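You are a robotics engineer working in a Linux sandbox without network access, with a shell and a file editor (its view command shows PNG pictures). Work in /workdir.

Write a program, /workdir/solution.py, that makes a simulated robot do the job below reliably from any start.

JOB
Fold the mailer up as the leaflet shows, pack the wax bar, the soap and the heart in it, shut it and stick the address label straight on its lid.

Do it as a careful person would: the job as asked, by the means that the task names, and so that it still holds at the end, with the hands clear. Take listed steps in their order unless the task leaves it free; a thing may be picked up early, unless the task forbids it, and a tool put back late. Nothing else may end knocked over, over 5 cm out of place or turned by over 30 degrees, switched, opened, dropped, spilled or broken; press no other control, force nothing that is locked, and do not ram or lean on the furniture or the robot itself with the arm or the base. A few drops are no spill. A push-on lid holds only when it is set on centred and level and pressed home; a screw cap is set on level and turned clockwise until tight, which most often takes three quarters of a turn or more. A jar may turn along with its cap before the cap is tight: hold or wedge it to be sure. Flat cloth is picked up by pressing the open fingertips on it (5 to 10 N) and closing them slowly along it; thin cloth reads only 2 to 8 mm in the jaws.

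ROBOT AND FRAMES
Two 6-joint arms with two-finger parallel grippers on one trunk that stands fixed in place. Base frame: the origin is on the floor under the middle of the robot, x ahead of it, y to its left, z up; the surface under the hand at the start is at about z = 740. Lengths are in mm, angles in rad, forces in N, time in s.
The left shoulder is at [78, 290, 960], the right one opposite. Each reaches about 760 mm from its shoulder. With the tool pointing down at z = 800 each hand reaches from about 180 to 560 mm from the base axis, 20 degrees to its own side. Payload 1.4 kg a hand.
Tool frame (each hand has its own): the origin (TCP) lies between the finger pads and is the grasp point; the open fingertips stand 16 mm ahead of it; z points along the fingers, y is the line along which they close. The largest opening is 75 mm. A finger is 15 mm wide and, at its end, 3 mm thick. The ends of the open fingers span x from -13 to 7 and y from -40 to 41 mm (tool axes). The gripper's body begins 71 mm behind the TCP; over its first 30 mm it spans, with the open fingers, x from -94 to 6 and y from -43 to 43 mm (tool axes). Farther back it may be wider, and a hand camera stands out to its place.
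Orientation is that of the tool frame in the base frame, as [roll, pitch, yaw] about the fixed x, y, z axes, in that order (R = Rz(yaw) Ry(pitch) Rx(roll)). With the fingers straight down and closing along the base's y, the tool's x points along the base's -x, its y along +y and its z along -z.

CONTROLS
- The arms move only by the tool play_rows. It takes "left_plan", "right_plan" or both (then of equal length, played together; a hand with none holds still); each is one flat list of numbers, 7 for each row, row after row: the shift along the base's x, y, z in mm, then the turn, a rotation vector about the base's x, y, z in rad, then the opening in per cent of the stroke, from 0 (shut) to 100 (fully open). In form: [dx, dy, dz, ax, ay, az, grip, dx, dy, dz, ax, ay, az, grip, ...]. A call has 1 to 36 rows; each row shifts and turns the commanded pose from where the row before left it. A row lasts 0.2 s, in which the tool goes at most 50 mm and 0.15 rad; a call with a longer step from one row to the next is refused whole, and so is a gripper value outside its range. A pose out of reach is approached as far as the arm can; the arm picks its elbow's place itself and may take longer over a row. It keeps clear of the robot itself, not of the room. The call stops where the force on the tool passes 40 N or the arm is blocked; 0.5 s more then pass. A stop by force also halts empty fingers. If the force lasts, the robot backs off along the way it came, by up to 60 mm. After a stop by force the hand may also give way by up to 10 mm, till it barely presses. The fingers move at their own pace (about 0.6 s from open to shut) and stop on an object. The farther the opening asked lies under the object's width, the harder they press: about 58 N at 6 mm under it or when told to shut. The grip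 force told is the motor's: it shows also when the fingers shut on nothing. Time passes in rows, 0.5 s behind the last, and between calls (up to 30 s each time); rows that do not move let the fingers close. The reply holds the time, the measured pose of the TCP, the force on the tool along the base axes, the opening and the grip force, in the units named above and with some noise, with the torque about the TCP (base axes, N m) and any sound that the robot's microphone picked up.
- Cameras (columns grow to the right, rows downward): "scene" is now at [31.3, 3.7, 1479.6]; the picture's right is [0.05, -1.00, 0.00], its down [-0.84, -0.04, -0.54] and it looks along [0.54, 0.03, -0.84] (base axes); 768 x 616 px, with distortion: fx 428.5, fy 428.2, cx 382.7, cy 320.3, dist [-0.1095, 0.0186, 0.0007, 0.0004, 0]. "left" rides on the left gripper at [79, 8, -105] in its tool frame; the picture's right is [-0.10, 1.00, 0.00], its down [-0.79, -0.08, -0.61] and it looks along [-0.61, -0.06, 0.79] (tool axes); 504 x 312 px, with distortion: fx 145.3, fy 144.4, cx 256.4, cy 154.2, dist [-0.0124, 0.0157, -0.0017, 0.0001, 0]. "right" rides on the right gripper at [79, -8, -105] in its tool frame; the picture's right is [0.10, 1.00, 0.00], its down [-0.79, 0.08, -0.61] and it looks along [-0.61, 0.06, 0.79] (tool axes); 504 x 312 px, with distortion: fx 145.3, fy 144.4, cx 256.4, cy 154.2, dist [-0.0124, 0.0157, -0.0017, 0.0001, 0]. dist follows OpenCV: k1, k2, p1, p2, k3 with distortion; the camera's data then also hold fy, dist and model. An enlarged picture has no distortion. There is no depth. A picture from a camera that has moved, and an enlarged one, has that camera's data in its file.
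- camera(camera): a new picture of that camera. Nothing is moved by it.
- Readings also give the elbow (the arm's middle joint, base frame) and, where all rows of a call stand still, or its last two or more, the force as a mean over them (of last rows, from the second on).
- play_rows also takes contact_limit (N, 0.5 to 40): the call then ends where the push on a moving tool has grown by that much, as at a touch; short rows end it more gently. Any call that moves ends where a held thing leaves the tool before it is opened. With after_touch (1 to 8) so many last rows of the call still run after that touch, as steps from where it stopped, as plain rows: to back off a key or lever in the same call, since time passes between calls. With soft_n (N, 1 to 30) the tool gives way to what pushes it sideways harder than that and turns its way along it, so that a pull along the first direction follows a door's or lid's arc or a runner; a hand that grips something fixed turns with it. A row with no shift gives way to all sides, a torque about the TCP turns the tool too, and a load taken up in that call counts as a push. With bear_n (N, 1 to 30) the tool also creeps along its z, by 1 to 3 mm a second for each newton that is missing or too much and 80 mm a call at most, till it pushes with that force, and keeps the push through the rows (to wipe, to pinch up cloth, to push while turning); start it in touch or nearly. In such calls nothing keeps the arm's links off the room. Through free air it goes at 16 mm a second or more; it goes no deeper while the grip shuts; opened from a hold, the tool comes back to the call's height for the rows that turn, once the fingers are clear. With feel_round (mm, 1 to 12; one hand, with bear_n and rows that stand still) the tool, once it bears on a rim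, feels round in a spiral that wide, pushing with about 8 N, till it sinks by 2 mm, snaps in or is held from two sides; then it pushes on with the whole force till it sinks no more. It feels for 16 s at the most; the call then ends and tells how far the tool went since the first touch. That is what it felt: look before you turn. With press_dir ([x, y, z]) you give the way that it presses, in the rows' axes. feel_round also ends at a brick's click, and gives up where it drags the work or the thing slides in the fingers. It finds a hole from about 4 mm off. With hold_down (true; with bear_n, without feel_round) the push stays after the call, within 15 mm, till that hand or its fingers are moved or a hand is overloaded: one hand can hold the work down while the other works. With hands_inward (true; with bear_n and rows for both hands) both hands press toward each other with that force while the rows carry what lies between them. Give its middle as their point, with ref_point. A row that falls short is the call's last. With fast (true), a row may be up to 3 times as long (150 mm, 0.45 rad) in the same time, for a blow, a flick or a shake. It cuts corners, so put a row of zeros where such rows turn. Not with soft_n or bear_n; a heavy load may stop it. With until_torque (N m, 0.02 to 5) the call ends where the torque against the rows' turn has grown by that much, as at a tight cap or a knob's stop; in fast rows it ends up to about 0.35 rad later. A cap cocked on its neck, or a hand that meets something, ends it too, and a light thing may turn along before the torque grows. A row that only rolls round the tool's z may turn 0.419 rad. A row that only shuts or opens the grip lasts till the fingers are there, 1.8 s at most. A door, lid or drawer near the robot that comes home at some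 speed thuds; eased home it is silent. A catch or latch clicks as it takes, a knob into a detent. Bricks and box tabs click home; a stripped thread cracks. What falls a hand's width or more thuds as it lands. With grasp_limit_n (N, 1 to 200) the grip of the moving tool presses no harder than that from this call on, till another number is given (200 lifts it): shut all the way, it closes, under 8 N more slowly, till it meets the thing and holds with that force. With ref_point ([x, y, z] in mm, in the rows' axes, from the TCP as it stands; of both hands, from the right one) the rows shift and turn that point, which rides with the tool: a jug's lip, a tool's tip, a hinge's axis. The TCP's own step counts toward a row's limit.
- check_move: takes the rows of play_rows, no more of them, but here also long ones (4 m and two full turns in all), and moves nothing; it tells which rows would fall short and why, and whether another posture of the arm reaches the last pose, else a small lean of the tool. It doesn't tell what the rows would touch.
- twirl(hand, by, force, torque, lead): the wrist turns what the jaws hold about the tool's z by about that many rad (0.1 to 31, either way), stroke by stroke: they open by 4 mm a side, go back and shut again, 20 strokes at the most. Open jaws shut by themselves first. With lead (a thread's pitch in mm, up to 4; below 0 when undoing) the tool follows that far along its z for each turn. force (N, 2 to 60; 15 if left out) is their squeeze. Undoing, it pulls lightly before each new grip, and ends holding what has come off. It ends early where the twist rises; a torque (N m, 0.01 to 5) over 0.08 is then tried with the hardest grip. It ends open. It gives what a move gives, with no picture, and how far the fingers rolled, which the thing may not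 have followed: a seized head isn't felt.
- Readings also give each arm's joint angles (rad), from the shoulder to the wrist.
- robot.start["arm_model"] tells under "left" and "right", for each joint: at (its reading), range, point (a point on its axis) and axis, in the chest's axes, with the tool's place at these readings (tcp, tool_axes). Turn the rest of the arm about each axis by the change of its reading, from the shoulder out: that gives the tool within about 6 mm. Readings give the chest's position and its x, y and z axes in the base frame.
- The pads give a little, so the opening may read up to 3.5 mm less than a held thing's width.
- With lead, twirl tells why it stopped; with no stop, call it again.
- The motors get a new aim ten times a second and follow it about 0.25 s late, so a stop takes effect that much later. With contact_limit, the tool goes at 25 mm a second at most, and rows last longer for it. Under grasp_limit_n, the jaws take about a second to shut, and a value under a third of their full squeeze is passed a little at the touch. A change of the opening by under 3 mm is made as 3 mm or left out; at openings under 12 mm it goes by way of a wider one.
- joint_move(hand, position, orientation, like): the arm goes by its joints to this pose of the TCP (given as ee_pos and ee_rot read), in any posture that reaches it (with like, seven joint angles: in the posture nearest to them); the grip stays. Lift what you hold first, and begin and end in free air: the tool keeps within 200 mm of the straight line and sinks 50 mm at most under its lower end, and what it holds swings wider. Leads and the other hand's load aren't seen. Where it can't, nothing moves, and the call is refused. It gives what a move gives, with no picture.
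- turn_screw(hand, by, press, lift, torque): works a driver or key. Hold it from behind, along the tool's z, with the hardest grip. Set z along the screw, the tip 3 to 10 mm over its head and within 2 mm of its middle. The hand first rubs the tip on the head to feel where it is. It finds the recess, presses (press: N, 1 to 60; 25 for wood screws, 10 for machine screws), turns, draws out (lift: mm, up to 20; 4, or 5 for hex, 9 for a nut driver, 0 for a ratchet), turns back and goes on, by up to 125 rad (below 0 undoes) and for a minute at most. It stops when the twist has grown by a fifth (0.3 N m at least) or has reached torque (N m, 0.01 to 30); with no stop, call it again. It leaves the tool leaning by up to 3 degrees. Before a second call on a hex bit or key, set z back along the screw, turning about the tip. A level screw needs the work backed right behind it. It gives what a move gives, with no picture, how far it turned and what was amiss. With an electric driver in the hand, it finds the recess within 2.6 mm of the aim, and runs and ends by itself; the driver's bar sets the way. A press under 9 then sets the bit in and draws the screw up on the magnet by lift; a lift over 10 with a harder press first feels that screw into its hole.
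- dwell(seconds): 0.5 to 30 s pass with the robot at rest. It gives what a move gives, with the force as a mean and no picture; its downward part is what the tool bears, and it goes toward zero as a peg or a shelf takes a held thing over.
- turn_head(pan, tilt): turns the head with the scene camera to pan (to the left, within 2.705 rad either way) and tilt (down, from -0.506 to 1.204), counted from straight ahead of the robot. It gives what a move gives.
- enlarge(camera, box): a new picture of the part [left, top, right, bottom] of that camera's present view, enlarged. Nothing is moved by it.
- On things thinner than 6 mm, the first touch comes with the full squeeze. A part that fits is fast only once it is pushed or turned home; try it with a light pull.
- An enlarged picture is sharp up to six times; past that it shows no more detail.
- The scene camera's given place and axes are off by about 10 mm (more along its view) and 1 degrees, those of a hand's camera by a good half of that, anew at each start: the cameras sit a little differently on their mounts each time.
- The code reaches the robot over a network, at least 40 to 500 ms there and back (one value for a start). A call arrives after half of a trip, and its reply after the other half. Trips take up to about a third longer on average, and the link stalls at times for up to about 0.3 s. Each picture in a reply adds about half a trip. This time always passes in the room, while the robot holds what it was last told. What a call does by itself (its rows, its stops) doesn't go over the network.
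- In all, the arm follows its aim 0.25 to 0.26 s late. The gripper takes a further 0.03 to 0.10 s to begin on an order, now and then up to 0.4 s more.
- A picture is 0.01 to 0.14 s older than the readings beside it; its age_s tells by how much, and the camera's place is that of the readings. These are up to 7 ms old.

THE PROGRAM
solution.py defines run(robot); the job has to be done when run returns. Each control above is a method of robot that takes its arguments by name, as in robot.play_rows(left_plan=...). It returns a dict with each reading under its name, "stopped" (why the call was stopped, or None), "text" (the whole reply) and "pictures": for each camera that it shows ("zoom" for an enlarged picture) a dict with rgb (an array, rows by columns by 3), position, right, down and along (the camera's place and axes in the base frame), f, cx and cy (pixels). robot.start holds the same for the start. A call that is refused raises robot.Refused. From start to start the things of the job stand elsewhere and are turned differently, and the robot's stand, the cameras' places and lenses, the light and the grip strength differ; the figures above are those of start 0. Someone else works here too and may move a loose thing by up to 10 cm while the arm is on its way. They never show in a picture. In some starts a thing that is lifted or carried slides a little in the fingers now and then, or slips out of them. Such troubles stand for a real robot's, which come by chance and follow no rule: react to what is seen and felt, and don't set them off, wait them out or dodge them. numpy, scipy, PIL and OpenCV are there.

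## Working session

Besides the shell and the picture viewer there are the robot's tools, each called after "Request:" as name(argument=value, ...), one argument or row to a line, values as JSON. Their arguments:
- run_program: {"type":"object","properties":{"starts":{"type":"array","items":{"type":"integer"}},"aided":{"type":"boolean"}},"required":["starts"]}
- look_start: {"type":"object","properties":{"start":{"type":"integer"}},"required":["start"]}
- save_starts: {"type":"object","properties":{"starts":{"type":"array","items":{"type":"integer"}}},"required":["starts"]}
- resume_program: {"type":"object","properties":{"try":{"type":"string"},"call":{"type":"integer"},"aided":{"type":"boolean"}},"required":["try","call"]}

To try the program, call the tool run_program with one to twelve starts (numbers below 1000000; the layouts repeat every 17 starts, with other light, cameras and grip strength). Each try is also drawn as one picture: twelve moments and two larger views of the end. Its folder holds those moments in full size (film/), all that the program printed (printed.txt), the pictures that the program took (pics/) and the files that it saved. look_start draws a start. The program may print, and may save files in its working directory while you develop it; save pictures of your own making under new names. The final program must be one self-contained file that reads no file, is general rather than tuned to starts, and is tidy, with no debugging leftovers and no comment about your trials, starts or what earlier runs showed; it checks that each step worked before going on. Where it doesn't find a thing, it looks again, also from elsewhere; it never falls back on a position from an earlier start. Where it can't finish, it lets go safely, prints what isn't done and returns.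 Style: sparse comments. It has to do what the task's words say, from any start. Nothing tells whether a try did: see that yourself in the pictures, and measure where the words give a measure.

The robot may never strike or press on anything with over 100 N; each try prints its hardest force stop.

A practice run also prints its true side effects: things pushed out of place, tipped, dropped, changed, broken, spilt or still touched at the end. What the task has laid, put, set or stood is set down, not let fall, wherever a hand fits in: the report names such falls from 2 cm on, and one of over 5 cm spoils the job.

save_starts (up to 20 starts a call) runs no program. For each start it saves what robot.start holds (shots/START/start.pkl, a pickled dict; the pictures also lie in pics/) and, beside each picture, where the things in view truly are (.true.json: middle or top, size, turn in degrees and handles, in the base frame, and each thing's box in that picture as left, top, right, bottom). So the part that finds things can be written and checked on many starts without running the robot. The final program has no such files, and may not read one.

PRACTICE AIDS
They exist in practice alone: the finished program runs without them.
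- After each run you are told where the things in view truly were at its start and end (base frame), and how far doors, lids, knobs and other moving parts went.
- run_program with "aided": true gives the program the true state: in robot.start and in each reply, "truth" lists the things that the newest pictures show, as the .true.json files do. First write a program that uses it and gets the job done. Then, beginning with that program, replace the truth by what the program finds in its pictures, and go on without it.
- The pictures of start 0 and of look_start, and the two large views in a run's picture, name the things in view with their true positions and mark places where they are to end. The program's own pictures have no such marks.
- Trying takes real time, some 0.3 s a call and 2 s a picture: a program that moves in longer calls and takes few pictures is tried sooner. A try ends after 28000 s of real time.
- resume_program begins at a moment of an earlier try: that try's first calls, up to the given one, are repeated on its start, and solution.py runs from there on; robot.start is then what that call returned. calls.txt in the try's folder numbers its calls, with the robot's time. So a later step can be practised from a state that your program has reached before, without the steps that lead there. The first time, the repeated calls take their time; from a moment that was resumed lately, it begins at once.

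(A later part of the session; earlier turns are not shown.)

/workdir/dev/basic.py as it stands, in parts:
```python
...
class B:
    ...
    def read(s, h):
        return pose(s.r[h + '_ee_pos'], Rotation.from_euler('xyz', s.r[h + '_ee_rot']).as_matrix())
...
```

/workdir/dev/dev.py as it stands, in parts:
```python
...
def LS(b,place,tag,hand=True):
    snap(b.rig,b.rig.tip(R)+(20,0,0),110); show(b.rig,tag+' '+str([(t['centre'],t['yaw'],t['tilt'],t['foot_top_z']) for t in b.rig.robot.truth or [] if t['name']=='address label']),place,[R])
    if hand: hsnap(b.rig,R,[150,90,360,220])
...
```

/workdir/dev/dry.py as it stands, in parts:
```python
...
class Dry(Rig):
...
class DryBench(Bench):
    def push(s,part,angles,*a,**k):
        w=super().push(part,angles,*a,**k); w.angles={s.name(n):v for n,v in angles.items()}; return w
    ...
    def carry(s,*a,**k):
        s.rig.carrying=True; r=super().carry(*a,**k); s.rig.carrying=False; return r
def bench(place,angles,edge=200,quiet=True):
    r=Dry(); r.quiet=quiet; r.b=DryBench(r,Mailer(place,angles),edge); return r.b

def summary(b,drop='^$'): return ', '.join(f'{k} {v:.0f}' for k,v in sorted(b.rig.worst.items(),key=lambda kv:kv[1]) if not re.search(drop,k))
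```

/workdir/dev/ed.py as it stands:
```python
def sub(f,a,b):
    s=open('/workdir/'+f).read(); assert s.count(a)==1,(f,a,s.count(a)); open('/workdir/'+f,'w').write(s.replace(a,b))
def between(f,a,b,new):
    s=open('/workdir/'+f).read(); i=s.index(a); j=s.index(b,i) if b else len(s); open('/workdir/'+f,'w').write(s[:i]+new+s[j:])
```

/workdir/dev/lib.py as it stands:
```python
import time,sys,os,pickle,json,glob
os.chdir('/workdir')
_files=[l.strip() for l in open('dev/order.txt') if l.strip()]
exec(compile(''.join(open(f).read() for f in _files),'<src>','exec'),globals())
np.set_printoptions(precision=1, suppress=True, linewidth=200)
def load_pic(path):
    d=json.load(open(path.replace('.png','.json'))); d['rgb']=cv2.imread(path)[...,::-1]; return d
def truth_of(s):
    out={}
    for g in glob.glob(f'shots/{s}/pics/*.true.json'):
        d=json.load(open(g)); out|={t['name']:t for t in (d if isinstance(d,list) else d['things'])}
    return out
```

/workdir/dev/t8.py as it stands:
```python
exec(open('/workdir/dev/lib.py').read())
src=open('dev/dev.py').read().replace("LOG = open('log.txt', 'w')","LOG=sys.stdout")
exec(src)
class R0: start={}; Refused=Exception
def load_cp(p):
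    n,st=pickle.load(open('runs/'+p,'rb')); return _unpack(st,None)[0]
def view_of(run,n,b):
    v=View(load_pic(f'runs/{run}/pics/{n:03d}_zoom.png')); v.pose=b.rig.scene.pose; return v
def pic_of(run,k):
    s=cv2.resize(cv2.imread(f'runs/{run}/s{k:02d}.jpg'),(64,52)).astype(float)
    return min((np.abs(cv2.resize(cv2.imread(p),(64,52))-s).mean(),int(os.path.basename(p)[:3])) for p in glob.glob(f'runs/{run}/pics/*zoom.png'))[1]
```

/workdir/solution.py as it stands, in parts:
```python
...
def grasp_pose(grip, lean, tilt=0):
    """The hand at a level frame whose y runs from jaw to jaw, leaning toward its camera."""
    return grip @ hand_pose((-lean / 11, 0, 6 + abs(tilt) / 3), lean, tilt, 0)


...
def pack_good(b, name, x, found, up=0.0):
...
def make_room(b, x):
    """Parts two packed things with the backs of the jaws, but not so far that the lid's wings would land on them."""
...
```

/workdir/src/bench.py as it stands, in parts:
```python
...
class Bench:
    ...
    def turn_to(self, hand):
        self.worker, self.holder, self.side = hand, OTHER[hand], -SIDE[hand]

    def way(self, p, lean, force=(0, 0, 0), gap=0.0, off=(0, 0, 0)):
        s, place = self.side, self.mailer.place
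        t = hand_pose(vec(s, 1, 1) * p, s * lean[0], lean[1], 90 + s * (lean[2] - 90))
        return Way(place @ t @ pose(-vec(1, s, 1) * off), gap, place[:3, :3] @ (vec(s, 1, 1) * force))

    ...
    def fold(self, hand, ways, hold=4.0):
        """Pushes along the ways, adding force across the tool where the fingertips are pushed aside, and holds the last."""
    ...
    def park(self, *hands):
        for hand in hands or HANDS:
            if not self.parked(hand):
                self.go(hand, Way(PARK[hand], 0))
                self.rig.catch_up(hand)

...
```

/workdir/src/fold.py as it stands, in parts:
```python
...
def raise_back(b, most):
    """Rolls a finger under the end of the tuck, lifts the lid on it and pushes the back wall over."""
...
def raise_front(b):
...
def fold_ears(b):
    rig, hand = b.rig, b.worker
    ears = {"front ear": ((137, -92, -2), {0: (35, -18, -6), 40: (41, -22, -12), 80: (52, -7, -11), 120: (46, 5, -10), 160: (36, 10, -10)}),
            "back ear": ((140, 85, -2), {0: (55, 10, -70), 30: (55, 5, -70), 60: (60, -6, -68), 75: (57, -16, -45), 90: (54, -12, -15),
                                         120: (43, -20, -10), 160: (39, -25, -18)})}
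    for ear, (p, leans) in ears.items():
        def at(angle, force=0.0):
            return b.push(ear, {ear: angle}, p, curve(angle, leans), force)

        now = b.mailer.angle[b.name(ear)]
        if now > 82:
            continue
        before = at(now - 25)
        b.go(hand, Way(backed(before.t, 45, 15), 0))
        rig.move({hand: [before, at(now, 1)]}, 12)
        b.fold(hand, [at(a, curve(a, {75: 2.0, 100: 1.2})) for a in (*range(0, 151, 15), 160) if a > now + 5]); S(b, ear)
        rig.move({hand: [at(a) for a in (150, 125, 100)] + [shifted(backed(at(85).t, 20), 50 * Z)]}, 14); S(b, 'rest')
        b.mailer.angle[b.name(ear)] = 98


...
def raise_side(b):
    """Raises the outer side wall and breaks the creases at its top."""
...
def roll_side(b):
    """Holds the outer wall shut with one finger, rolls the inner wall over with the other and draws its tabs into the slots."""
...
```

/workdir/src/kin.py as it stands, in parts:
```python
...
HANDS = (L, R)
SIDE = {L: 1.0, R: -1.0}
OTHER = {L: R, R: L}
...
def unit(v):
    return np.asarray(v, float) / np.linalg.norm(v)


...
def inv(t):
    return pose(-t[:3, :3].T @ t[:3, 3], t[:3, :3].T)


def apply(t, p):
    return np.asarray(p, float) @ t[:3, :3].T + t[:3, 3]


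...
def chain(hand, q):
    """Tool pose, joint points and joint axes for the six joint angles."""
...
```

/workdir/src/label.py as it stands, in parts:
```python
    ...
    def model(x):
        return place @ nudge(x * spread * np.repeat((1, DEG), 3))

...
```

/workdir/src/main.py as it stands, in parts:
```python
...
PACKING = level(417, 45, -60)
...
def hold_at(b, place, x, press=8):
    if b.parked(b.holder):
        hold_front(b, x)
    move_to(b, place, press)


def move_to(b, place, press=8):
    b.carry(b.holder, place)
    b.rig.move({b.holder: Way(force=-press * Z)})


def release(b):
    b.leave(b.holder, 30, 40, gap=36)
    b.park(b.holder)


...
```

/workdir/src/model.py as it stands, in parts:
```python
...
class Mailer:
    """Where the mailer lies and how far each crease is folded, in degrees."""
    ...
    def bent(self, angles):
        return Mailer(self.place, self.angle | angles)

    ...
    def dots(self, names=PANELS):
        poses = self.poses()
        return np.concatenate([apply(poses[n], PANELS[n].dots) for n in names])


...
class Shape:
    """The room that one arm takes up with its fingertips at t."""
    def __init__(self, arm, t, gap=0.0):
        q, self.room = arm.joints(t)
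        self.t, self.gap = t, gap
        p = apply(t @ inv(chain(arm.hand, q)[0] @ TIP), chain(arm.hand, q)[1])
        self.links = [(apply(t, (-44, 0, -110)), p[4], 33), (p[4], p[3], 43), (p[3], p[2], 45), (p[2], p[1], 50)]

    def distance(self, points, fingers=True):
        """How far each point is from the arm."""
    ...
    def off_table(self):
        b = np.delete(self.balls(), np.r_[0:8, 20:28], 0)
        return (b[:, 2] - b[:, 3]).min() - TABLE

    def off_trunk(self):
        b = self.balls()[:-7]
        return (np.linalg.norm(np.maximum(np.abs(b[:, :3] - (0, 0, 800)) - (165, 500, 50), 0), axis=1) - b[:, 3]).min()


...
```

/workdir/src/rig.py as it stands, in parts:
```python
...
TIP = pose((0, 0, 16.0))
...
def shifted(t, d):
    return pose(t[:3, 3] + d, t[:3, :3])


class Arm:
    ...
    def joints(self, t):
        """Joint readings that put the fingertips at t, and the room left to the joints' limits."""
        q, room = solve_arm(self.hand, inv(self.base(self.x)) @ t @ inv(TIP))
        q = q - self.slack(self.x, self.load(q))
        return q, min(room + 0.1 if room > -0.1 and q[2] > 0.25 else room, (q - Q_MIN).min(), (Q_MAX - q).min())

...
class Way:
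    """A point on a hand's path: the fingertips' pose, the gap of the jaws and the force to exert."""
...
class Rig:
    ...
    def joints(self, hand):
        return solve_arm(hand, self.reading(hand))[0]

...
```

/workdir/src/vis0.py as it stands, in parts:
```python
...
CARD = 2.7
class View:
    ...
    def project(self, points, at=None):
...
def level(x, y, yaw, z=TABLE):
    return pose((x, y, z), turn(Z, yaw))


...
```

```bash
cd /workdir; cat > dev/d12.py <<'EOF'
exec(open('/workdir/dev/dry.py').read())
A={'front':89,'back':90}|{h+' '+n:90 for h in HANDS for n in('outer','top','inner','front ear','back ear')}
for name,hand,place,wing in (('tuck',R,level(435,95,-90),0),('rwing',R,level(390,50,-90),0),('lwing',L,level(380,-45,-90),90)):
  b=bench(place,A|{'right wing':wing,'tuck':0 if name=='tuck' else 48}); b.turn_to(hand); arm=b.rig.arm[b.holder]
  for x in (-45,-30,-55):
   for lean in (-25,-32,-40,-48):
    t=b.push("front", {}, (x, -96, CARD / 2), (lean, 0, 180), gap=0).t; s=Shape(arm,t,3)
    w=b.way((50, 43, 180), (50, 0, 0))
    print(name,x,lean,f'room {s.room:.2f} trunk {s.off_trunk():.0f}',[round(s.distance(b.mailer.bent({'lid':l}).dots([b.holder+' wing','lid','tuck'])).min()) for l in (-5,0,5,10)],'walls',round(s.distance(b.mailer.dots([b.holder+' outer',b.holder+' top',b.holder+' inner'])).min()))
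EOF
python3 dev/d12.py; grep -B3 -A1 "leant" runs/077_start2[19]/log.txt | cut -c1-200
```

```text
tuck -45 -25 room 0.89 trunk 165 [74, 74, 62, 47] walls 25
tuck -45 -32 room 0.85 trunk 165 [74, 74, 62, 51] walls 20
tuck -45 -40 room 0.79 trunk 165 [74, 74, 62, 50] walls 13
tuck -45 -48 room 0.71 trunk 165 [74, 74, 62, 50] walls 6
tuck -30 -25 room 0.94 trunk 165 [74, 74, 61, 47] walls 39
tuck -30 -32 room 0.90 trunk 165 [74, 74, 62, 49] walls 32
tuck -30 -40 room 0.85 trunk 165 [74, 74, 62, 50] walls 24
tuck -30 -48 room 0.72 trunk 165 [74, 74, 62, 50] walls 16
tuck -55 -25 room 0.86 trunk 165 [74, 74, 62, 49] walls 16
tuck -55 -32 room 0.82 trunk 165 [74, 74, 62, 50] walls 11
tuck -55 -40 room 0.76 trunk 165 [74, 74, 62, 50] walls 5
tuck -55 -48 room 0.69 trunk 165 [74, 74, 62, 50] walls -1
rwing -45 -25 room 0.86 trunk 120 [49, 36, 24, 13] walls 25
rwing -45 -32 room 0.79 trunk 120 [55, 43, 31, 21] walls 20
rwing -45 -40 room 0.72 trunk 120 [60, 52, 42, 31] walls 13
rwing -45 -48 room 0.66 trunk 120 [60, 52, 42, 31] walls 6
rwing -30 -25 room 0.89 trunk 120 [47, 34, 22, 10] walls 39
rwing -30 -32 room 0.81 trunk 120 [51, 38, 25, 14] walls 32
rwing -30 -40 room 0.74 trunk 120 [59, 47, 35, 24] walls 24
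rwing -30 -48 room 0.67 trunk 120 [60, 52, 42, 31] walls 16
rwing -55 -25 room 0.84 trunk 120 [51, 39, 27, 16] walls 16
rwing -55 -32 room 0.77 trunk 120 [59, 47, 36, 26] walls 11
rwing -55 -40 room 0.71 trunk 120 [60, 51, 42, 31] walls 5
rwing -55 -48 room 0.65 trunk 120 [60, 52, 42, 31] walls -1
lwing -45 -25 room 0.83 trunk 110 [24, 20, 14, 8] walls 25
lwing -45 -32 room 0.76 trunk 110 [24, 20, 14, 7] walls 20
lwing -45 -40 room 0.68 trunk 110 [24, 20, 13, 7] walls 13
lwing -45 -48 room 0.62 trunk 110 [24, 20, 13, 6] walls 6
lwing -30 -25 room 0.87 trunk 110 [25, 21, 17, 10] walls 39
lwing -30 -32 room 0.78 trunk 110 [24, 20, 15, 9] walls 32
lwing -30 -40 room 0.70 trunk 110 [24, 20, 14, 9] walls 24
lwing -30 -48 room 0.63 trunk 110 [24, 20, 14, 8] walls 16
lwing -55 -25 room 0.81 trunk 110 [24, 20, 13, 7] walls 16
lwing -55 -32 room 0.74 trunk 110 [24, 20, 13, 6] walls 11
lwing -55 -40 room 0.67 trunk 110 [24, 20, 13, 6] walls 5
lwing -55 -48 room 0.61 trunk 110 [24, 20, 12, 5] walls -1
runs/077_start21/log.txt-413 over tuck flap=88 lid=-2 back=88 @=(442, 100, 741, -89, 0) R[ 49.4  38.9 180.3] e[-0.6 -4.  -0.5] f[-2.7  3.7 -0.3] g2.3
runs/077_start21/log.txt-413 over L[-45.2 -59.4  35.2] e[-1.1 -2.  -3.2] f[-0.5  0.  -8.7] g2.7 R[ 49.4  38.9 180.3] e[-0.6 -4.  -0.5] f[-2.7  3.7 -0.3] g2.3
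runs/077_start21/log.txt-414   snap 42  
runs/077_start21/log.txt:   TEXT 415 the left forearm leant on something, up to 8 N
runs/077_start21/log.txt-416 back tuck flap=48 lid=2 back=90 R[ 51.8  32.9 197.4] e[ 1.8 -1.7 -2.2] f[-1.1  0.7 -0.7] g2.5
runs/077_start21/log.txt:   TEXT 417 the left forearm leant on something, up to 7 N
runs/077_start21/log.txt-look 0.89 [433.6 96.7 -89.9] front=88.7 back=90.0 lid=3.7 tuck=47.3 LfrontE=90.0 LbackE=90.0 Louter=88.9 Ltop=86.2 Linner=86.0 RfrontE=90.0 RbackE=90.0 Router=89.1 Rtop=89.7 R
runs/077_start21/log.txt-CHECKPOINT 7 call 419 t 770.2 cpu 53
runs/077_start21/log.txt-==== 8 folding the right wing
runs/077_start21/log.txt-look 0.72 [391.6 48.6 -90.4] front=88.7 back=90.0 lid=1.9 tuck=48.0 LfrontE=90.0 LbackE=90.0 Louter=88.9 Ltop=86.2 Linner=86.0 RfrontE=90.0 RbackE=90.0 Router=89.1 Rtop=89.7 R
runs/077_start21/log.txt:   TEXT 425 the left forearm leant on something, up to 4 N
runs/077_start21/log.txt-426 pinch @=(401, 52, 741, -90, 0) R[123.   55.  130.9] e[-1.  -1.8 -3.4] f[ 1.5 -0.8  1.2] g2.5
--
runs/077_start29/log.txt-390 over tuck flap=87 @=(436, 90, 741, -90, 0) R[ 49.   40.6 179.3] e[-1.  -3.3 -1.6] f[-1.1  2.   0.1] g2.4
runs/077_start29/log.txt-390 over L[-48.1 -58.7  35.2] e[-3.8 -3.5 -3.1] f[ 0.2 -0.2 -9.3] g2.6 R[ 49.   40.6 179.3] e[-1.  -3.3 -1.6] f[-1.1  2.   0.1] g2.4
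runs/077_start29/log.txt-391   snap 39  
runs/077_start29/log.txt:   TEXT 392 the left forearm leant on something, up to 6 N
runs/077_start29/log.txt-393 back tuck flap=47 lid=2 back=90 @=(436, 90, 742, -91, 0) R[ 49.8  33.2 195.7] e[-0.2 -2.5 -4. ] f[ 0.6 -0.7  0.1] g2.4
runs/077_start29/log.txt-look 0.89 [431.8 96.8 -88.9] front=89.0 back=89.6 lid=4.2 tuck=45.4 LfrontE=90.0 LbackE=90.0 Louter=89.0 Ltop=85.4 Linner=85.3 RfrontE=90.0 RbackE=90.0 Router=89.1 Rtop=90.7 R
runs/077_start29/log.txt-CHECKPOINT 7 call 396 t 738.0 cpu 45
runs/077_start29/log.txt-==== 8 folding the right wing
runs/077_start29/log.txt:   TEXT 398 the left forearm leant on something, up to 4 N
runs/077_start29/log.txt-look 0.88 [392.0 48.6 -91.5] front=89.0 back=89.6 lid=2.9 tuck=48.0 LfrontE=90.0 LbackE=90.0 Louter=89.0 Ltop=85.4 Linner=85.3 RfrontE=90.0 RbackE=90.0 Router=89.1 Rtop=90.7 R
```

```bash
cd /workdir; cat > dev/d12.py <<'EOF'
exec(open('/workdir/dev/dry.py').read())
A={'front':89,'back':90}|{h+' '+n:90 for h in HANDS for n in('outer','top','inner','front ear','back ear')}
for name,hand,place,wing in (('tuck',R,level(435,95,-90),0),('tuck',R,level(420,95,-90),0),('rwing',R,level(390,50,-90),0)):
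  b=bench(place,A|{'right wing':wing,'tuck':55}); b.turn_to(hand); arm=b.rig.arm[b.holder]
  for x in (-45,-35,-55):
   for lean in (-40,-46,-52):
    t=b.push("front", {}, (x, -96, CARD / 2), (lean, 0, 180), gap=0).t; s=Shape(arm,t,3)
    print(name,x,lean,f'room {s.room:.2f} table {s.off_table():.0f}',[round(s.distance(b.mailer.bent({'lid':l}).dots(['tuck'])).min()) for l in (-5,0,5,10)],'walls',round(s.distance(b.mailer.dots([b.holder+' outer',b.holder+' top',b.holder+' inner'])).min()), 'J5,J4',*[apply(inv(place),p).round() for p in s.links[1][:2]])
EOF
python3 dev/d12.py
```

```text
tuck -45 -40 room 0.79 table 54 [56, 46, 35, 26] walls 13 J5,J4 [-128.  -60.  206.] [-131.  -74.  279.]
tuck -45 -46 room 0.74 table 39 [56, 47, 36, 26] walls 8 J5,J4 [-146.  -60.  197.] [-148.  -73.  269.]
tuck -45 -52 room 0.63 table 25 [57, 47, 36, 26] walls 2 J5,J4 [-162.  -60.  185.] [-163.  -72.  258.]
tuck -35 -40 room 0.83 table 54 [57, 45, 35, 25] walls 20 J5,J4 [-118.  -60.  206.] [-122.  -75.  279.]
tuck -35 -46 room 0.75 table 39 [56, 47, 36, 26] walls 14 J5,J4 [-136.  -60.  197.] [-138.  -75.  269.]
tuck -35 -52 room 0.64 table 25 [57, 47, 36, 26] walls 8 J5,J4 [-152.  -60.  185.] [-154.  -75.  258.]
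tuck -55 -40 room 0.76 table 54 [56, 46, 35, 26] walls 5 J5,J4 [-138.  -60.  206.] [-141.  -72.  279.]
tuck -55 -46 room 0.71 table 39 [56, 47, 36, 26] walls 1 J5,J4 [-156.  -60.  197.] [-157.  -71.  270.]
tuck -55 -52 room 0.63 table 25 [57, 47, 36, 26] walls -4 J5,J4 [-172.  -60.  185.] [-172.  -70.  259.]
tuck -45 -40 room 0.81 table 54 [56, 46, 35, 26] walls 13 J5,J4 [-128.  -60.  206.] [-132.  -74.  279.]
tuck -45 -46 room 0.74 table 39 [56, 47, 36, 26] walls 8 J5,J4 [-146.  -60.  197.] [-148.  -74.  269.]
tuck -45 -52 room 0.63 table 25 [57, 47, 36, 26] walls 2 J5,J4 [-162.  -60.  185.] [-163.  -73.  258.]
tuck -35 -40 room 0.82 table 54 [57, 45, 35, 25] walls 20 J5,J4 [-118.  -60.  206.] [-123.  -76.  278.]
tuck -35 -46 room 0.75 table 39 [56, 47, 36, 26] walls 14 J5,J4 [-136.  -60.  197.] [-139.  -76.  269.]
tuck -35 -52 room 0.64 table 25 [57, 47, 36, 26] walls 8 J5,J4 [-152.  -60.  185.] [-154.  -76.  257.]
tuck -55 -40 room 0.77 table 54 [56, 46, 35, 26] walls 5 J5,J4 [-138.  -60.  206.] [-141.  -73.  279.]
tuck -55 -46 room 0.72 table 39 [56, 47, 36, 26] walls 1 J5,J4 [-156.  -60.  197.] [-157.  -72.  270.]
tuck -55 -52 room 0.63 table 25 [57, 47, 36, 26] walls -4 J5,J4 [-172.  -60.  185.] [-172.  -70.  259.]
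rwing -45 -40 room 0.72 table 54 [56, 46, 35, 26] walls 13 J5,J4 [-128.  -60.  206.] [-138.  -82.  276.]
rwing -45 -46 room 0.67 table 39 [56, 47, 36, 26] walls 8 J5,J4 [-146.  -60.  197.] [-154.  -84.  266.]
rwing -45 -52 room 0.63 table 25 [57, 47, 36, 26] walls 2 J5,J4 [-162.  -60.  185.] [-170.  -86.  254.]
rwing -35 -40 room 0.73 table 54 [57, 45, 35, 25] walls 20 J5,J4 [-118.  -60.  206.] [-129.  -83.  276.]
rwing -35 -46 room 0.68 table 39 [56, 47, 36, 26] walls 14 J5,J4 [-136.  -60.  197.] [-146.  -85.  265.]
rwing -35 -52 room 0.64 table 25 [57, 47, 36, 26] walls 8 J5,J4 [-152.  -60.  185.] [-161.  -88.  253.]
rwing -55 -40 room 0.71 table 54 [56, 46, 35, 26] walls 5 J5,J4 [-138.  -60.  206.] [-147.  -81.  277.]
rwing -55 -46 room 0.67 table 39 [56, 47, 36, 26] walls 1 J5,J4 [-156.  -60.  197.] [-163.  -82.  267.]
rwing -55 -52 room 0.63 table 25 [57, 47, 36, 26] walls -4 J5,J4 [-172.  -60.  185.] [-178.  -84.  255.]
```

```bash
cd /workdir; cat src/track.py | sed -n 1,146p; cat > dev/t21.py <<'EOF'
exec(open('/workdir/dev/t8.py').read())
out=[]
for run,cp,k,hand,place,x in (('076_start19','cp_6',54,L,level(432.5,96.5,-89.6),-45),('077_start32','cp_3',21,R,level(385,0,-90),-58)):
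    b=load_cp(f'{run}/{cp}.pkl'); b.turn_to(OTHER[hand]); b.mailer=Mailer(place,b.mailer.angle|{'front':87})
    v=view_of(run,pic_of(run,k),b); arm=b.rig.arm[hand]
    t=b.push("front", {}, (x, -96, CARD / 2), (-40, 0, 180), gap=0).t
    q=arm.joints(t)[0]; T=t@inv(chain(hand,q)[0]@TIP); _,p,a=chain(hand,q); p=apply(T,p); a=a@T[:3,:3].T
    im=v.rgb.copy(); ax=a[4]*SIDE[hand]; e1=unit(p[3]-p[4]); e2=np.cross(ax,e1)
    for d,c in ((0,(255,0,0)),(30,(0,255,0)),(60,(0,0,255)),(90,(255,255,0))):
        ring=[p[4]+ax*d+30*(e1*math.cos(u)+e2*math.sin(u)) for u in np.linspace(0,6.3,40)]
        cv2.polylines(im,[np.int32(v.project(np.array(ring)))],True,c,1)
    cv2.polylines(im,[np.int32(v.project(p[2:6]))],False,(255,0,255),1)
    out.append(im)
cv2.imwrite('pics/a.png',np.hstack(out)[...,::-1])
EOF
python3 dev/t21.py
```

```text
SIDES = max(len(p.corners) for p in PANELS.values())
NORMALS = vec(*[np.resize(p.normals, (SIDES, 2)) for p in PANELS.values()])
OFFSETS = vec(*[np.resize(p.offsets, SIDES) for p in PANELS.values()])


def family(name):
    return [name] + [n for child, p in PANELS.items() if p.parent == name for n in family(child)]


def face_seen(poses, eye, rays):
    """For each ray, the number of the panel whose coloured face it meets first; -1 for a cut edge or none."""
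    back = vec(*[inv(poses[n]) for n in PANELS])
    o, d = back[:, :3, :3] @ eye + back[:, :3, 3], rays @ back[:, :3, :3].transpose(0, 2, 1)
    depths = []
    for z in (CARD * (o[:, 2] > CARD / 2), CARD * (o[:, 2] <= CARD / 2)):
        s = (z - o[:, 2])[:, None] / (d[..., 2] + 1e-12)
        p = o[:, None, :2] + s[..., None] * d[..., :2]
        inside = ((p @ NORMALS.transpose(0, 2, 1)) < OFFSETS[:, None] + 0.01).all(-1) & (s > 0)
        depths.append(np.where(inside, s, np.inf))
    depths = np.concatenate(depths + [np.full((1, len(rays)), 1e9)])
    first = depths.argmin(0)
    return np.where(first < len(PANELS), first, -1)


class Edges:
    """The places in a view where the mailer's colour should end at the given panels' rims, as the model has it."""

    def __init__(self, view, mailer, names, hidden):
        poses, eye, order = mailer.poses(), view.pose[:3, 3], list(PANELS)
        local, owner, uv, normal, faces = [], [], [], [], []
        for n in names:
            p, t = PANELS[n], poses[n]
            for z in (0, CARD):
                rim = np.column_stack([p.rim, np.full(len(p.rim), z)])
                a, b = view.project(apply(t, [rim, rim + p.rim_along]))
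                local.append(rim)
                uv.append(a)
                normal.append((b - a)[:, ::-1] * (1, -1))
                owner += [order.index(n)] * len(rim)
            faces.append(apply(t, np.column_stack([p.face, np.full(len(p.face), CARD / 2)])))
        local, owner, uv, normal = np.concatenate(local), np.array(owner), np.concatenate(uv), np.concatenate(normal)
        normal /= np.linalg.norm(normal, axis=1, keepdims=True) + 1e-9
        faces = view.project(np.concatenate(faces))
        probes = np.concatenate([uv + k * normal for k in (-2, -0.4, 0.4, 2)] + [faces])
        teal = face_seen(poses, eye, view.rays(probes)) >= 0
        free = view.inside(probes, 4) & (view.sample(hidden, probes) < 0.5)
        n = 4 * len(uv)
        a, b, c, d = teal[:n].reshape(4, -1)
        ok = (a == b) & (b != c) & (c == d) & free[:n].reshape(4, -1).all(0)
        normal[c] *= -1
        self.view, self.local, self.owner, self.uv, self.normal = view, local[ok], owner[ok], uv[ok], normal[ok]
        self.faces = faces[teal[n:] & free[n:]]

    def tealness(self, uv):
        return np.clip((self.view.sample(self.view.hue, uv) - 0.03) / 0.09, 0, 1) if len(uv) else np.zeros(0)

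    def evidence(self):
        return np.max([self.tealness(self.uv + (k - 2) * self.normal) * (1 - self.tealness(self.uv + (k + 2) * self.normal))
                       for k in (-2, 0, 2)], 0)

    def score(self):
        return (self.evidence() - 0.35).sum() - (1 - self.tealness(self.faces)).sum()

    def snap(self, reach):
        """Moves each place to the nearest end of the colour; tells which were found."""
        if not len(self.uv):
            return np.zeros(0, bool)
        s = np.arange(-reach - 3, reach + 3.01, 0.5)
        line = self.uv[:, None] + s[None, :, None] * self.normal[:, None]
        tint, teal = ndimage.gaussian_filter1d(self.view.sample(self.view.tint, line), 1.2, axis=1), self.tealness(line)
        drop = (tint[:, 5:-7] - tint[:, 7:-5]) * teal[:, 2:-10] * (1 - teal[:, 10:-2])
        k = (drop * (1 - 0.5 * np.abs(s[6:-6]) / reach)).argmax(1)
        i = np.arange(len(k))
        self.uv = self.uv + s[k + 6, None] * self.normal
        return (teal[i, k + 2] > 0.6) & (teal[i, k + 10] < 0.5) & (drop[i, k] > 2)

    def points(self, poses):
        t = vec(*[poses[n] for n in PANELS])[self.owner]
        return (t[:, :3, :3] @ self.local[..., None])[..., 0] + t[:, :3, 3]

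    def miss(self, poses):
        return ((self.view.project(self.points(poses)) - self.uv) * self.normal).sum(1)


def arm_mask(view, shapes):
    mask = np.zeros((view.h, view.w), np.uint8)
    for shape in shapes:
        for part, radius in shape.parts():
            depth = apply(inv(view.pose), part)[:, 2].min()
            if depth > 20 + 2 * radius:
                outline = cv2.convexHull(np.int32(np.clip(view.project(part), -20000, 20000)))
                cv2.fillConvexPoly(mask, outline, 1)
                cv2.polylines(mask, [outline], True, 1, int(min(2 * (radius + 3) * view.f[0] / depth, 900)) + 1)
    return mask.astype(np.float32)


def scan_crease(view, hidden, mailer, names, angles, unsure=()):
    """The best fitting angle, the same for each of the named creases."""
    parts = [n for n in family(names[0]) if not any(n in family(u) for u in unsure if u in family(names[0]))]

    def score(a):
        return Edges(view, mailer.bent(dict.fromkeys(names, a)), parts, hidden).score()

    lever = np.linalg.norm(apply(inv(mailer.crease(names[0])), mailer.dots(parts))[:, ::2], axis=1).max()
    return mailer.bent(dict.fromkeys(names, float(max(np.arange(angles[0], angles[1] + 1, min(2, 180 / lever)), key=score))))


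def search_mailer(view, hidden, mailer, reach=112):
    """Where the mailer's outline fits best, far round its last place."""
    teal = cv2.blur(np.clip((view.hue - 0.03) / 0.09, 0, 1), (5, 5))
    shifts = np.mgrid[-reach:reach + 1:7, -reach:reach + 1:7, :1].reshape(3, -1).T
    best = (-1, mailer)
    for yaw in range(-30, 31, 5):
        turned = Mailer(mailer.place @ level(0, 0, yaw, 0), mailer.angle)
        e = Edges(view, turned, PANELS, 0 * hidden)
        uv, normal = view.project(e.points(turned.poses())[::3] + shifts[:, None]), 8 * e.normal[::3]
        score = (view.sample(teal, uv - normal) - view.sample(teal, uv + normal)).sum(1)
        best = max(best, (score.max(), Mailer(shifted(turned.place, shifts[score.argmax()]), mailer.angle)), key=lambda b: b[0])
    return best[1]


def fit_mailer(views, mailer, free, reaches=(8, 5, 3, 2), stay=1.0):
    """Fits the mailer's place and the named creases to the views; gives it with the share of its edges that fit."""
    start, x = mailer, np.zeros(3 + len(free))

    def model(x):
        return Mailer(start.place @ level(*x[:3], 0), start.angle | {n: start.angle[n] + a for n, a in zip(free, x[3:])})

    for reach in reaches:
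        edges = [Edges(v, model(x), PANELS, hidden) for v, hidden in views]
        found = np.concatenate([e.snap(reach) for e in edges])

        def error(x):
            poses = model(x).poses()
            return np.concatenate([e.miss(poses) for e in edges]) * found

        r = error(x)
        jac = np.column_stack([(error(x + 0.05 * d) - r) / 0.05 for d in np.eye(len(x))])
        prior, dx = np.diag(np.concatenate([np.full(3, 0.02 * stay), np.full(len(free), 0.05)])), 0 * x
        for _ in range(8):
            w = 1 / (1 + ((r + jac @ dx) / (0.3 * reach)) ** 2)
            dx = -np.linalg.solve(jac.T @ (jac * w[:, None]) + prior, jac.T @ (r * w) + prior @ x)
        x = x + dx
    return model(x), (found & (np.abs(r + jac @ dx) < 1.5)).sum() / max(len(found), 50)
```

View /workdir/pics/a.png

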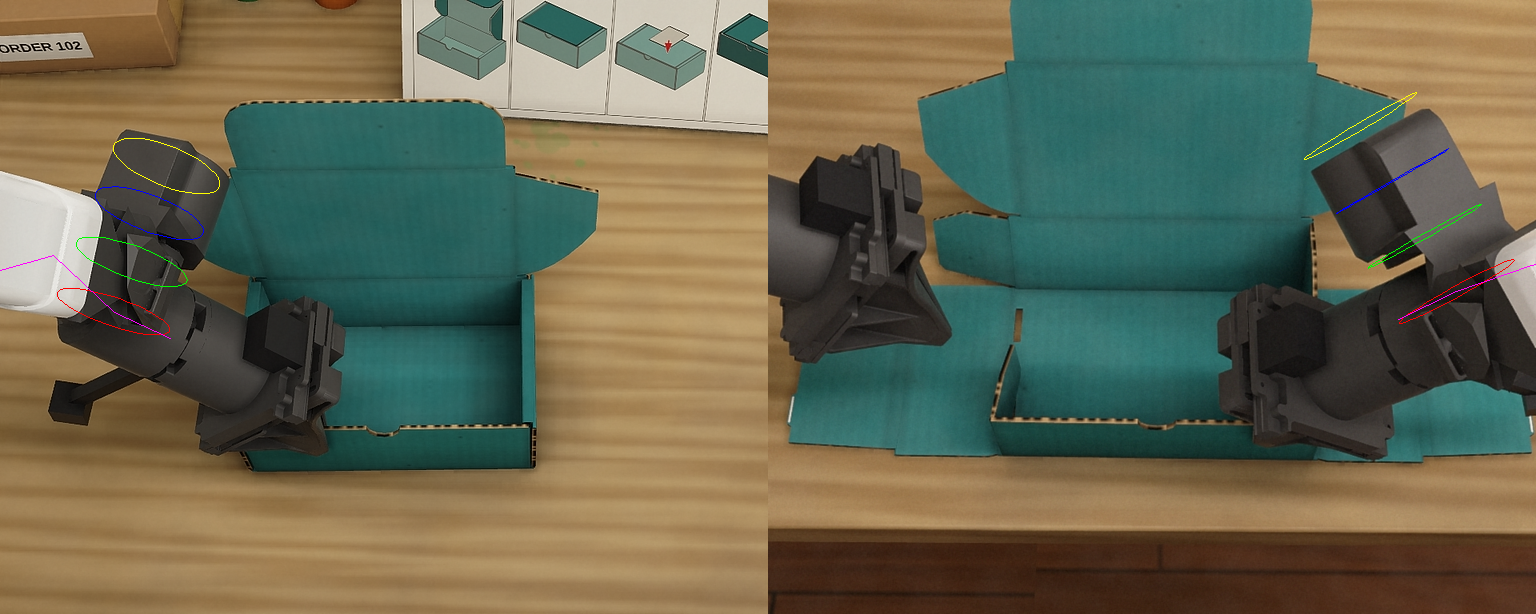

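```bash
cd /workdir; cat > /tmp/p.py <<'EOF'
exec(open('dev/ed.py').read())
sub('src/model.py', '''        p = apply(t @ inv(chain(arm.hand, q)[0] @ TIP), chain(arm.hand, q)[1])
        self.links = [(apply(t, (-44, 0, -110)), p[4], 33), (p[4], p[3], 43), (p[3], p[2], 45), (p[2], p[1], 50)]''',
'''        tool, p, axes = chain(arm.hand, q)
        p = apply(t @ inv(tool @ TIP), [*p[:5], p[4] + 68 * SIDE[arm.hand] * axes[4]])
        self.links = [(apply(t, (-44, 0, -110)), p[4], 33), (p[5], p[4], 35), (p[4], p[3], 43), (p[3], p[2], 45), (p[2], p[1], 50)]''')
sub('src/fold.py','{0: (55, 10, -70), 30: (55, 5, -70)','{30: (55, 5, -70)')
EOF
python3 /tmp/p.py; ls dev; cat dev/d1.py dev/d9.py dev/d10.py
```

```text
b.sh
basic.py
cal1.py
cal2.py
d1.py
d10.py
d11.py
d12.py
d2.py
d3.py
d4.py
d5.py
d6.py
d7.py
d8.py
d9.py
dev.py
dry.py
e1.py
e10.py
e11.py
e12.py
e13.py
e14.py
e15.py
e16.py
e17.py
e18.py
e19.py
e2.py
e20.py
e21.py
e22.py
e23.py
e24.py
e25.py
e26.py
e27.py
e28.py
e29.py
e3.py
e31.py
e32.py
e33.py
e4.py
e5.py
e6.py
e7.py
e8.py
e9.py
ed.py
f.sh
full.py
geo.py
half.py
l.sh
lib.py
m.sh
mont.py
order.txt
p1.py
p10.py
p2.py
p3.py
p4.py
p5.py
p6.py
p7.py
p9.py
plan.py
poses.pkl
t1.py
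t10.py
t11.py
t2.py
t20.py
t21.py
t3.py
t4.py
t5.py
t6.py
t7.py
t8.py
t9.py
t_kin.py
top.py
true_poses.json
exec(open('/workdir/dev/dry.py').read())
REST.update(tuck=50,wing=90)
A={'back':89,'front':89}|{h+' '+n:90 for h in HANDS for n in ('front ear','back ear','outer','top','inner')}
b=bench(level(402,66,-90),A,quiet=len(sys.argv)<2); rig=b.rig
exec(open('/workdir/dev/e24.py').read()); job(b)
exec(open('/workdir/dev/dry.py').read())
def log(*a):
    if a[0]=='go': print(a,end=' ')
def S(*a,**k): pass
Q=LS=keep=V=S
F={f'{h} {e}':90 for h in HANDS for e in ('front ear','back ear','outer','top','inner')}|{'front':89,'back':89,'tuck':45,'lid':0,'left wing':87,'right wing':87}
def pick(b,name,place,grip,width,lean,tilt):
    low=grasp_pose(place@grip,lean,tilt); b.rig.way[L]=Way(shifted(low,38*Z),width); return low
def label_in_hand(rig,held): return held
for X0 in (400,417,435):
    for name,x in (('wax bar',-35),('soap',33),('heart',-3)):
        b=bench(level(X0,45,-60),F,quiet=2); pack_good(b,name,x,{name:level(470,462,20)}); print(X0,name,summary(b))
    b=bench(level(X0,45,-60),F,quiet=2); make_room(b,-4); print('room',summary(b))
    for ch in ((0,1),(10,1),(0,-1)):
        b=bench(level(X0+4,45,-60),F|{'lid':90,'tuck':89},quiet=2); stick_label(b,inv(label_pinch(*ch,0,7))); print('label',ch,summary(b))
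exec(open('/workdir/dev/dry.py').read())
def log(*a): pass
def S(*a,**k): pass
Q=LS=keep=V=S
F={f'{h} {e}':90 for h in HANDS for e in ('front ear','back ear','outer','top','inner','wing')}|{'front':89,'back':89,'tuck':89,'lid':90}
for p in ((417,45,-60),(440,45,-60),(395,45,-60),(417,70,-68),(417,20,-52),(435,30,-68)):
    b=bench(level(*p),F,quiet=2); b.turn_to(L); b.go(L, b.way((110, 0, 190), (45, 0, 0), gap=62)); print(summary(b))
```

```bash
cd /workdir; cat > dev/d13.py <<'EOF'
exec(open('/workdir/dev/dry.py').read())
def log(*a):
    if a[0]=='go' and a[3]<0: print(a,end=' ')
def S(*a,**k): pass
Q=LS=keep=V=S
DEEP=False
Dry.catch_up=lambda s,h: None
DryBench.look=lambda s,*a,**k: s.mailer.angle
only=sys.argv[1] if len(sys.argv)>1 else '.'
def T(name,place,A,hand,*fs):
    if not re.search(only,name): return
    b=bench(place,dict(A),edge=240,quiet=2 if len(sys.argv)<3 else True); b.turn_to(hand)
    for i,f in enumerate(fs):
        b.rig.worst={}; b.rig.ang={}; f(b); print(name,i,':',summary(b))
A={'front':78,'back':85,'left back ear':-26,'right back ear':-26}
T('back',level(390,-10,0),{'back':10,'lid':10},R,lambda b:raise_back(b,156))
T('front',level(390,-10,0),A|{'front':0},R,lambda b:raise_front(b))
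T('earsR',level(432,54,-24),A,R,lambda b:hold_at(b,level(400,45,-90),-58),fold_ears,lambda b:(b.park(R),release(b)))
A|={'right back ear':92,'right front ear':96,'back':74}
T('earsL',level(400,45,-90),A,L,lambda b:hold_at(b,level(385,0,-90),-58),fold_ears,lambda b:(b.park(L),release(b)))
A|={'left back ear':92,'left front ear':96,'back':71}
def half(b): b.mailer=b.mailer.bent({b.name('outer'):50,b.name('top'):49,b.name('inner'):4,'back':85})
def done(b): b.mailer=b.mailer.bent({b.name('outer'):89,b.name('top'):90,b.name('inner'):90,'back':89})
T('wallL',level(385,0,-90),A,L,lambda b:hold_at(b,level(400,0,-90),-20),stand_back,lambda b:(raise_side(b),half(b),b.park(L)),lambda b:(roll_side(b),done(b),b.park(L),release(b)),seat_side)
A|={'left outer':90,'left top':90,'left inner':90,'back':88,'front':88}
T('wallR',level(400,0,-90),A,R,lambda b:hold_at(b,level(400,150,-90),-20),lambda b:(raise_side(b),half(b),b.park(R),move_to(b,level(400,60,-90))),lambda b:(roll_side(b),done(b),b.park(R),release(b)),seat_side)
A|={'right outer':90,'right top':90,'right inner':90}
T('tuck',level(400,60,-90),A,R,lambda b:hold_at(b,level(435,95,-90),-45),fold_tuck,lambda b:b.park(R))
A|={'tuck':48,'lid':2}
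T('wingR',level(435,95,-90),A,R,lambda b:hold_at(b,level(390,50,-90),-45),fold_wing,lambda b:(b.park(R),release(b)))
A|={'right wing':90}
T('wingL',level(390,50,-90),A,L,lambda b:hold_at(b,level(380,-45,-90),-45),fold_wing,lambda b:(b.park(L),b.carry(R,PACKING),release(b)))
A|={'left wing':88,'lid':0}
def pick(b,name,place,grip,width,lean,tilt):
    low=grasp_pose(place@grip,lean,tilt); b.rig.way[L]=Way(shifted(low,38*Z),width); return low
T('pack',PACKING,A,L,*[lambda b,n=n,x=x:pack_good(b,n,x,{n:level(470,462,20)}) for n,x in (('wax bar',-35),('soap',33),('heart',-3))],lambda b:make_room(b,-3),shut_lid)
EOF
time python3 dev/d13.py
```

```text
back 0 : L:tuck -41, L:lid -41, R:tuck -33, L:left wing -25, R:lid -22
front 0 : L:lid -9, L:back -8, R:front -5, L:tuck -3, apart -1, L:left wing -1
earsR 0 : L:front -8
earsR 1 : R:tuck -17, R:right wing -13, R table -8, R:right inner -6, R:lid -6, R:right front ear -4, L:front -4, R:right back ear -4
earsR 2 : L:front -4
earsL 0 : R:front -8, R:right front ear -0
earsL 1 : L:left front ear -4, R:front -4, L:left wing -4, L:left back ear -4, L table -1, L:left inner -1
earsL 2 : R:front -4
wallL 0 : R:front -7
wallL 1 : L:left wing -8, R:front -4
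wallL 2 : L:left inner -6, R:front -4
wallL 3 : L:left inner -22, L:left front ear -11, L:left outer -4, R:front -4, L:left back ear -3, apart -2, L:left top -2
wallL 4 : 
wallR 0 : L:front -4
wallR 1 : R:right inner -6, L:front -4, R feeder -3
wallR 2 : R:right inner -22, R:right front ear -11, apart -6, L:front -4, R:right outer -4, R:right back ear -3, R:right top -2, R:front -0
wallR 3 : 
tuck 0 : L:front -4
tuck 1 : R:tuck -7, L:front -4
tuck 2 : L:front -4
wingR 0 : L:front -4
wingR 1 : L:front -4, R:right wing -4, R:tuck -3
wingR 2 : L:front -4
wingL 0 : R:front -4
wingL 1 : R:front -4, L:left wing -4, L:tuck -3
wingL 2 : R:front -4
pack 0 : 
pack 1 : 
pack 2 : 
pack 3 : 
pack 4 : L:tuck -18, L:lid -6
real	0m29.916s
user	0m29.079s
sys	0m0.096s
```

```bash
cd /workdir; python3 dev/d13.py earsR v | cut -c1-170; sed -i 's/(-40,-46,-52)/(-40,-46)/' dev/d12.py; python3 dev/d12.py
```

```text
L[-58 -67  38] q[ 54  27 126  -6 118  18]  L:front -4
L[-58 -61  38] q[ 50  24 131 -11 108  18]  L:front -8
L[-58 -61  38] q[ 23  19 135   5  54 -62]  L:front -4
earsR 0 : L:front -8
R[157 -95  83] q[ 32  -4 151  -3  71 -46] J L:front -4
R[132 -82  33] q[ 35  13 150 -20  73 -43]  R:right front ear -4, L:front -4
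R[137 -64  34] q[ 32  15 147 -17  71 -46]  L:front -4, R:right front ear -2
R[136 -53  35] q[ 30  16 147 -21  69 -44]  L:front -4, R:right front ear -2
R[133 -43  35] q[ 29  18 146 -25  67 -43]  L:front -4, R:right front ear -2
R[127 -33  36] q[ 27  20 144 -25  63 -41]  L:front -4, R:right front ear -2
R[119 -26  36] q[ 24  23 138 -19  55 -43]  L:front -4, R:right front ear -3
R[109 -21  36] q[ 22  27 132 -14  48 -44]  L:front -4, R:right front ear -2
R[ 98 -19  37] q[ 23  30 126  -5  46 -45]  L:front -4, R:right front ear -1
R[ 87 -19  36] q[ 25  32 119   4  47 -45]  L:front -4, R:right front ear -2
R[ 77 -23  36] q[ 26  35 112  13  47 -46]  L:front -4, R:right front ear -1
R[ 67 -29  36] q[ 29  36 108  18  50 -45]  L:front -4, R:right front ear -1
R[ 60 -37  36] q[ 31  37 105  23  53 -44]  R:tuck -12, L:front -4, R:right front ear -1
R[ 56 -43  35] q[ 33  38 103  26  54 -43]  R:tuck -17, L:front -4
R[ 60 -37  36] q[ 31  37 105  23  53 -44]  R:tuck -15, L:front -4
R[ 73 -24  36] q[ 27  35 111  15  48 -46]  L:front -4, R:right front ear -1
R[ 91 -19  37] q[ 24  31 121   1  46 -45]  L:front -4, R:right front ear -2
R[117 -21  99] q[ 20  17 126   7  45 -47]  L:front -4
R[130  53 198] q[ 10  40  71  61  35 -18] J L:front -4
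R[140 134 152] q[  7  56  54  55  33 -10] J L:front -4
R[157 102  65] q[  6  65  57  57  34 -14] J L:front -4
R[121  98  24] q[10 68 61 44 35 -7]  L:front -4, R:right back ear -4
R[134  84  25] q[ 9 64 69 42 34 -9]  L:front -4, R:right back ear -3
R[140  65  27] q[  8  60  77  39  34 -10]  L:front -4, R:right back ear -3
R[139  53  28] q[ 8 57 82 36 34 -9]  L:front -4, R:right back ear -1
R[136  42  29] q[ 9 55 87 32 34 -8]  L:front -4
R[129  32  30] q[ 10  49 100  15  33  -3]  L:front -4
R[120  24  31] q[ 11  45 111  -3  33   3]  L:front -4, R:right wing -1
R[110  19  31] q[ 16  37 126 -25  43 -10]  R:right wing -13, R table -8, R:right inner -6, L:front -4
R[98 16 31] q[ 21  34 126 -19  46 -39]  R:right wing -12, R table -7, L:front -4, R:right inner -4
R[86 17 31] q[ 26  32 127 -20  56 -39]  L:front -4, R:right back ear -1
R[75 21 31] q[ 30  31 127 -20  65 -40]  L:front -4, R:right back ear -1
R[65 27 30] q[ 32  32 124 -20  68 -36]  L:front -4, R:right back ear -1
R[57 36 29] q[ 33  34 122 -20  71 -33]  L:front -4, R:right front ear -4, R:right back ear -0
R[53 43 29] q[ 34  35 120 -19  73 -32]  R:lid -6, L:front -4, R:right front ear -3, R:right wing -2
R[57 36 29] q[ 33  34 122 -20  71 -33]  L:front -4, R:right front ear -4, R:lid -2
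R[72 22 31] q[ 31  32 126 -20  66 -39]  L:front -4, R:right back ear -1
R[90 16 31] q[ 24  32 127 -20  52 -39]  L:front -4, R:right back ear -1
R[118  13  92] q[ 17  22 126  -6  44 -32]  L:front -4
earsR 1 : R:tuck -17, R:right wing -13, R table -8, R:right inner -6, R:lid -6, R:right front ear -4, L:front -4, R:right back ear -4
R[145  42 152] q[ 12  15 121   3  45 -31] J L:front -4
R[453 -53 207] q[-27   2 106  57  77 -10] J L:front -4
R[ 495 -160  220] q[-39   1 104  75  90  -4] J L:front -4
L[-58 -61  38] q[ 23  19 135   5  54 -62]  L:front -4
earsR 2 : L:front -4
tuck -45 -40 room 0.79 table 54 [11, 5, 3, 5] walls 13 J5,J4 [-113.    5.  219.] [-128.  -60.  206.]
tuck -45 -46 room 0.74 table 39 [26, 21, 19, 19] walls 8 J5,J4 [-133.    6.  209.] [-146.  -60.  197.]
tuck -35 -40 room 0.83 table 54 [3, -4, -5, -3] walls 20 J5,J4 [-101.    4.  221.] [-118.  -60.  206.]
tuck -35 -46 room 0.75 table 39 [16, 10, 8, 9] walls 14 J5,J4 [-121.    5.  211.] [-136.  -60.  197.]
tuck -55 -40 room 0.76 table 54 [19, 14, 13, 15] walls 5 J5,J4 [-125.    6.  218.] [-138.  -60.  206.]
tuck -55 -46 room 0.71 table 39 [36, 32, 30, 26] walls 1 J5,J4 [-145.    7.  207.] [-156.  -60.  197.]
tuck -45 -40 room 0.81 table 54 [10, 5, 3, 5] walls 13 J5,J4 [-112.    5.  220.] [-128.  -60.  206.]
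tuck -45 -46 room 0.74 table 39 [25, 20, 18, 18] walls 8 J5,J4 [-133.    6.  210.] [-146.  -60.  197.]
tuck -35 -40 room 0.82 table 54 [2, -4, -5, -3] walls 20 J5,J4 [-100.    4.  222.] [-118.  -60.  206.]
tuck -35 -46 room 0.75 table 39 [16, 10, 7, 8] walls 14 J5,J4 [-121.    5.  212.] [-136.  -60.  197.]
tuck -55 -40 room 0.77 table 54 [19, 14, 12, 14] walls 5 J5,J4 [-124.    6.  218.] [-138.  -60.  206.]
tuck -55 -46 room 0.72 table 39 [36, 32, 30, 26] walls 1 J5,J4 [-145.    7.  208.] [-156.  -60.  197.]
rwing -45 -40 room 0.72 table 54 [9, 3, 2, 4] walls 13 J5,J4 [-102.   -1.  228.] [-128.  -60.  206.]
rwing -45 -46 room 0.67 table 39 [22, 16, 13, 14] walls 8 J5,J4 [-123.   -0.  220.] [-146.  -60.  197.]
rwing -35 -40 room 0.73 table 54 [5, -2, -4, -1] walls 20 J5,J4 [-91.  -2. 230.] [-118.  -60.  206.]
rwing -35 -46 room 0.68 table 39 [14, 8, 4, 5] walls 14 J5,J4 [-111.   -2.  222.] [-136.  -60.  197.]
rwing -55 -40 room 0.71 table 54 [16, 11, 9, 11] walls 5 J5,J4 [-114.    0.  227.] [-138.  -60.  206.]
rwing -55 -46 room 0.67 table 39 [30, 25, 23, 24] walls 1 J5,J4 [-134.    1.  219.] [-156.  -60.  197.]
```

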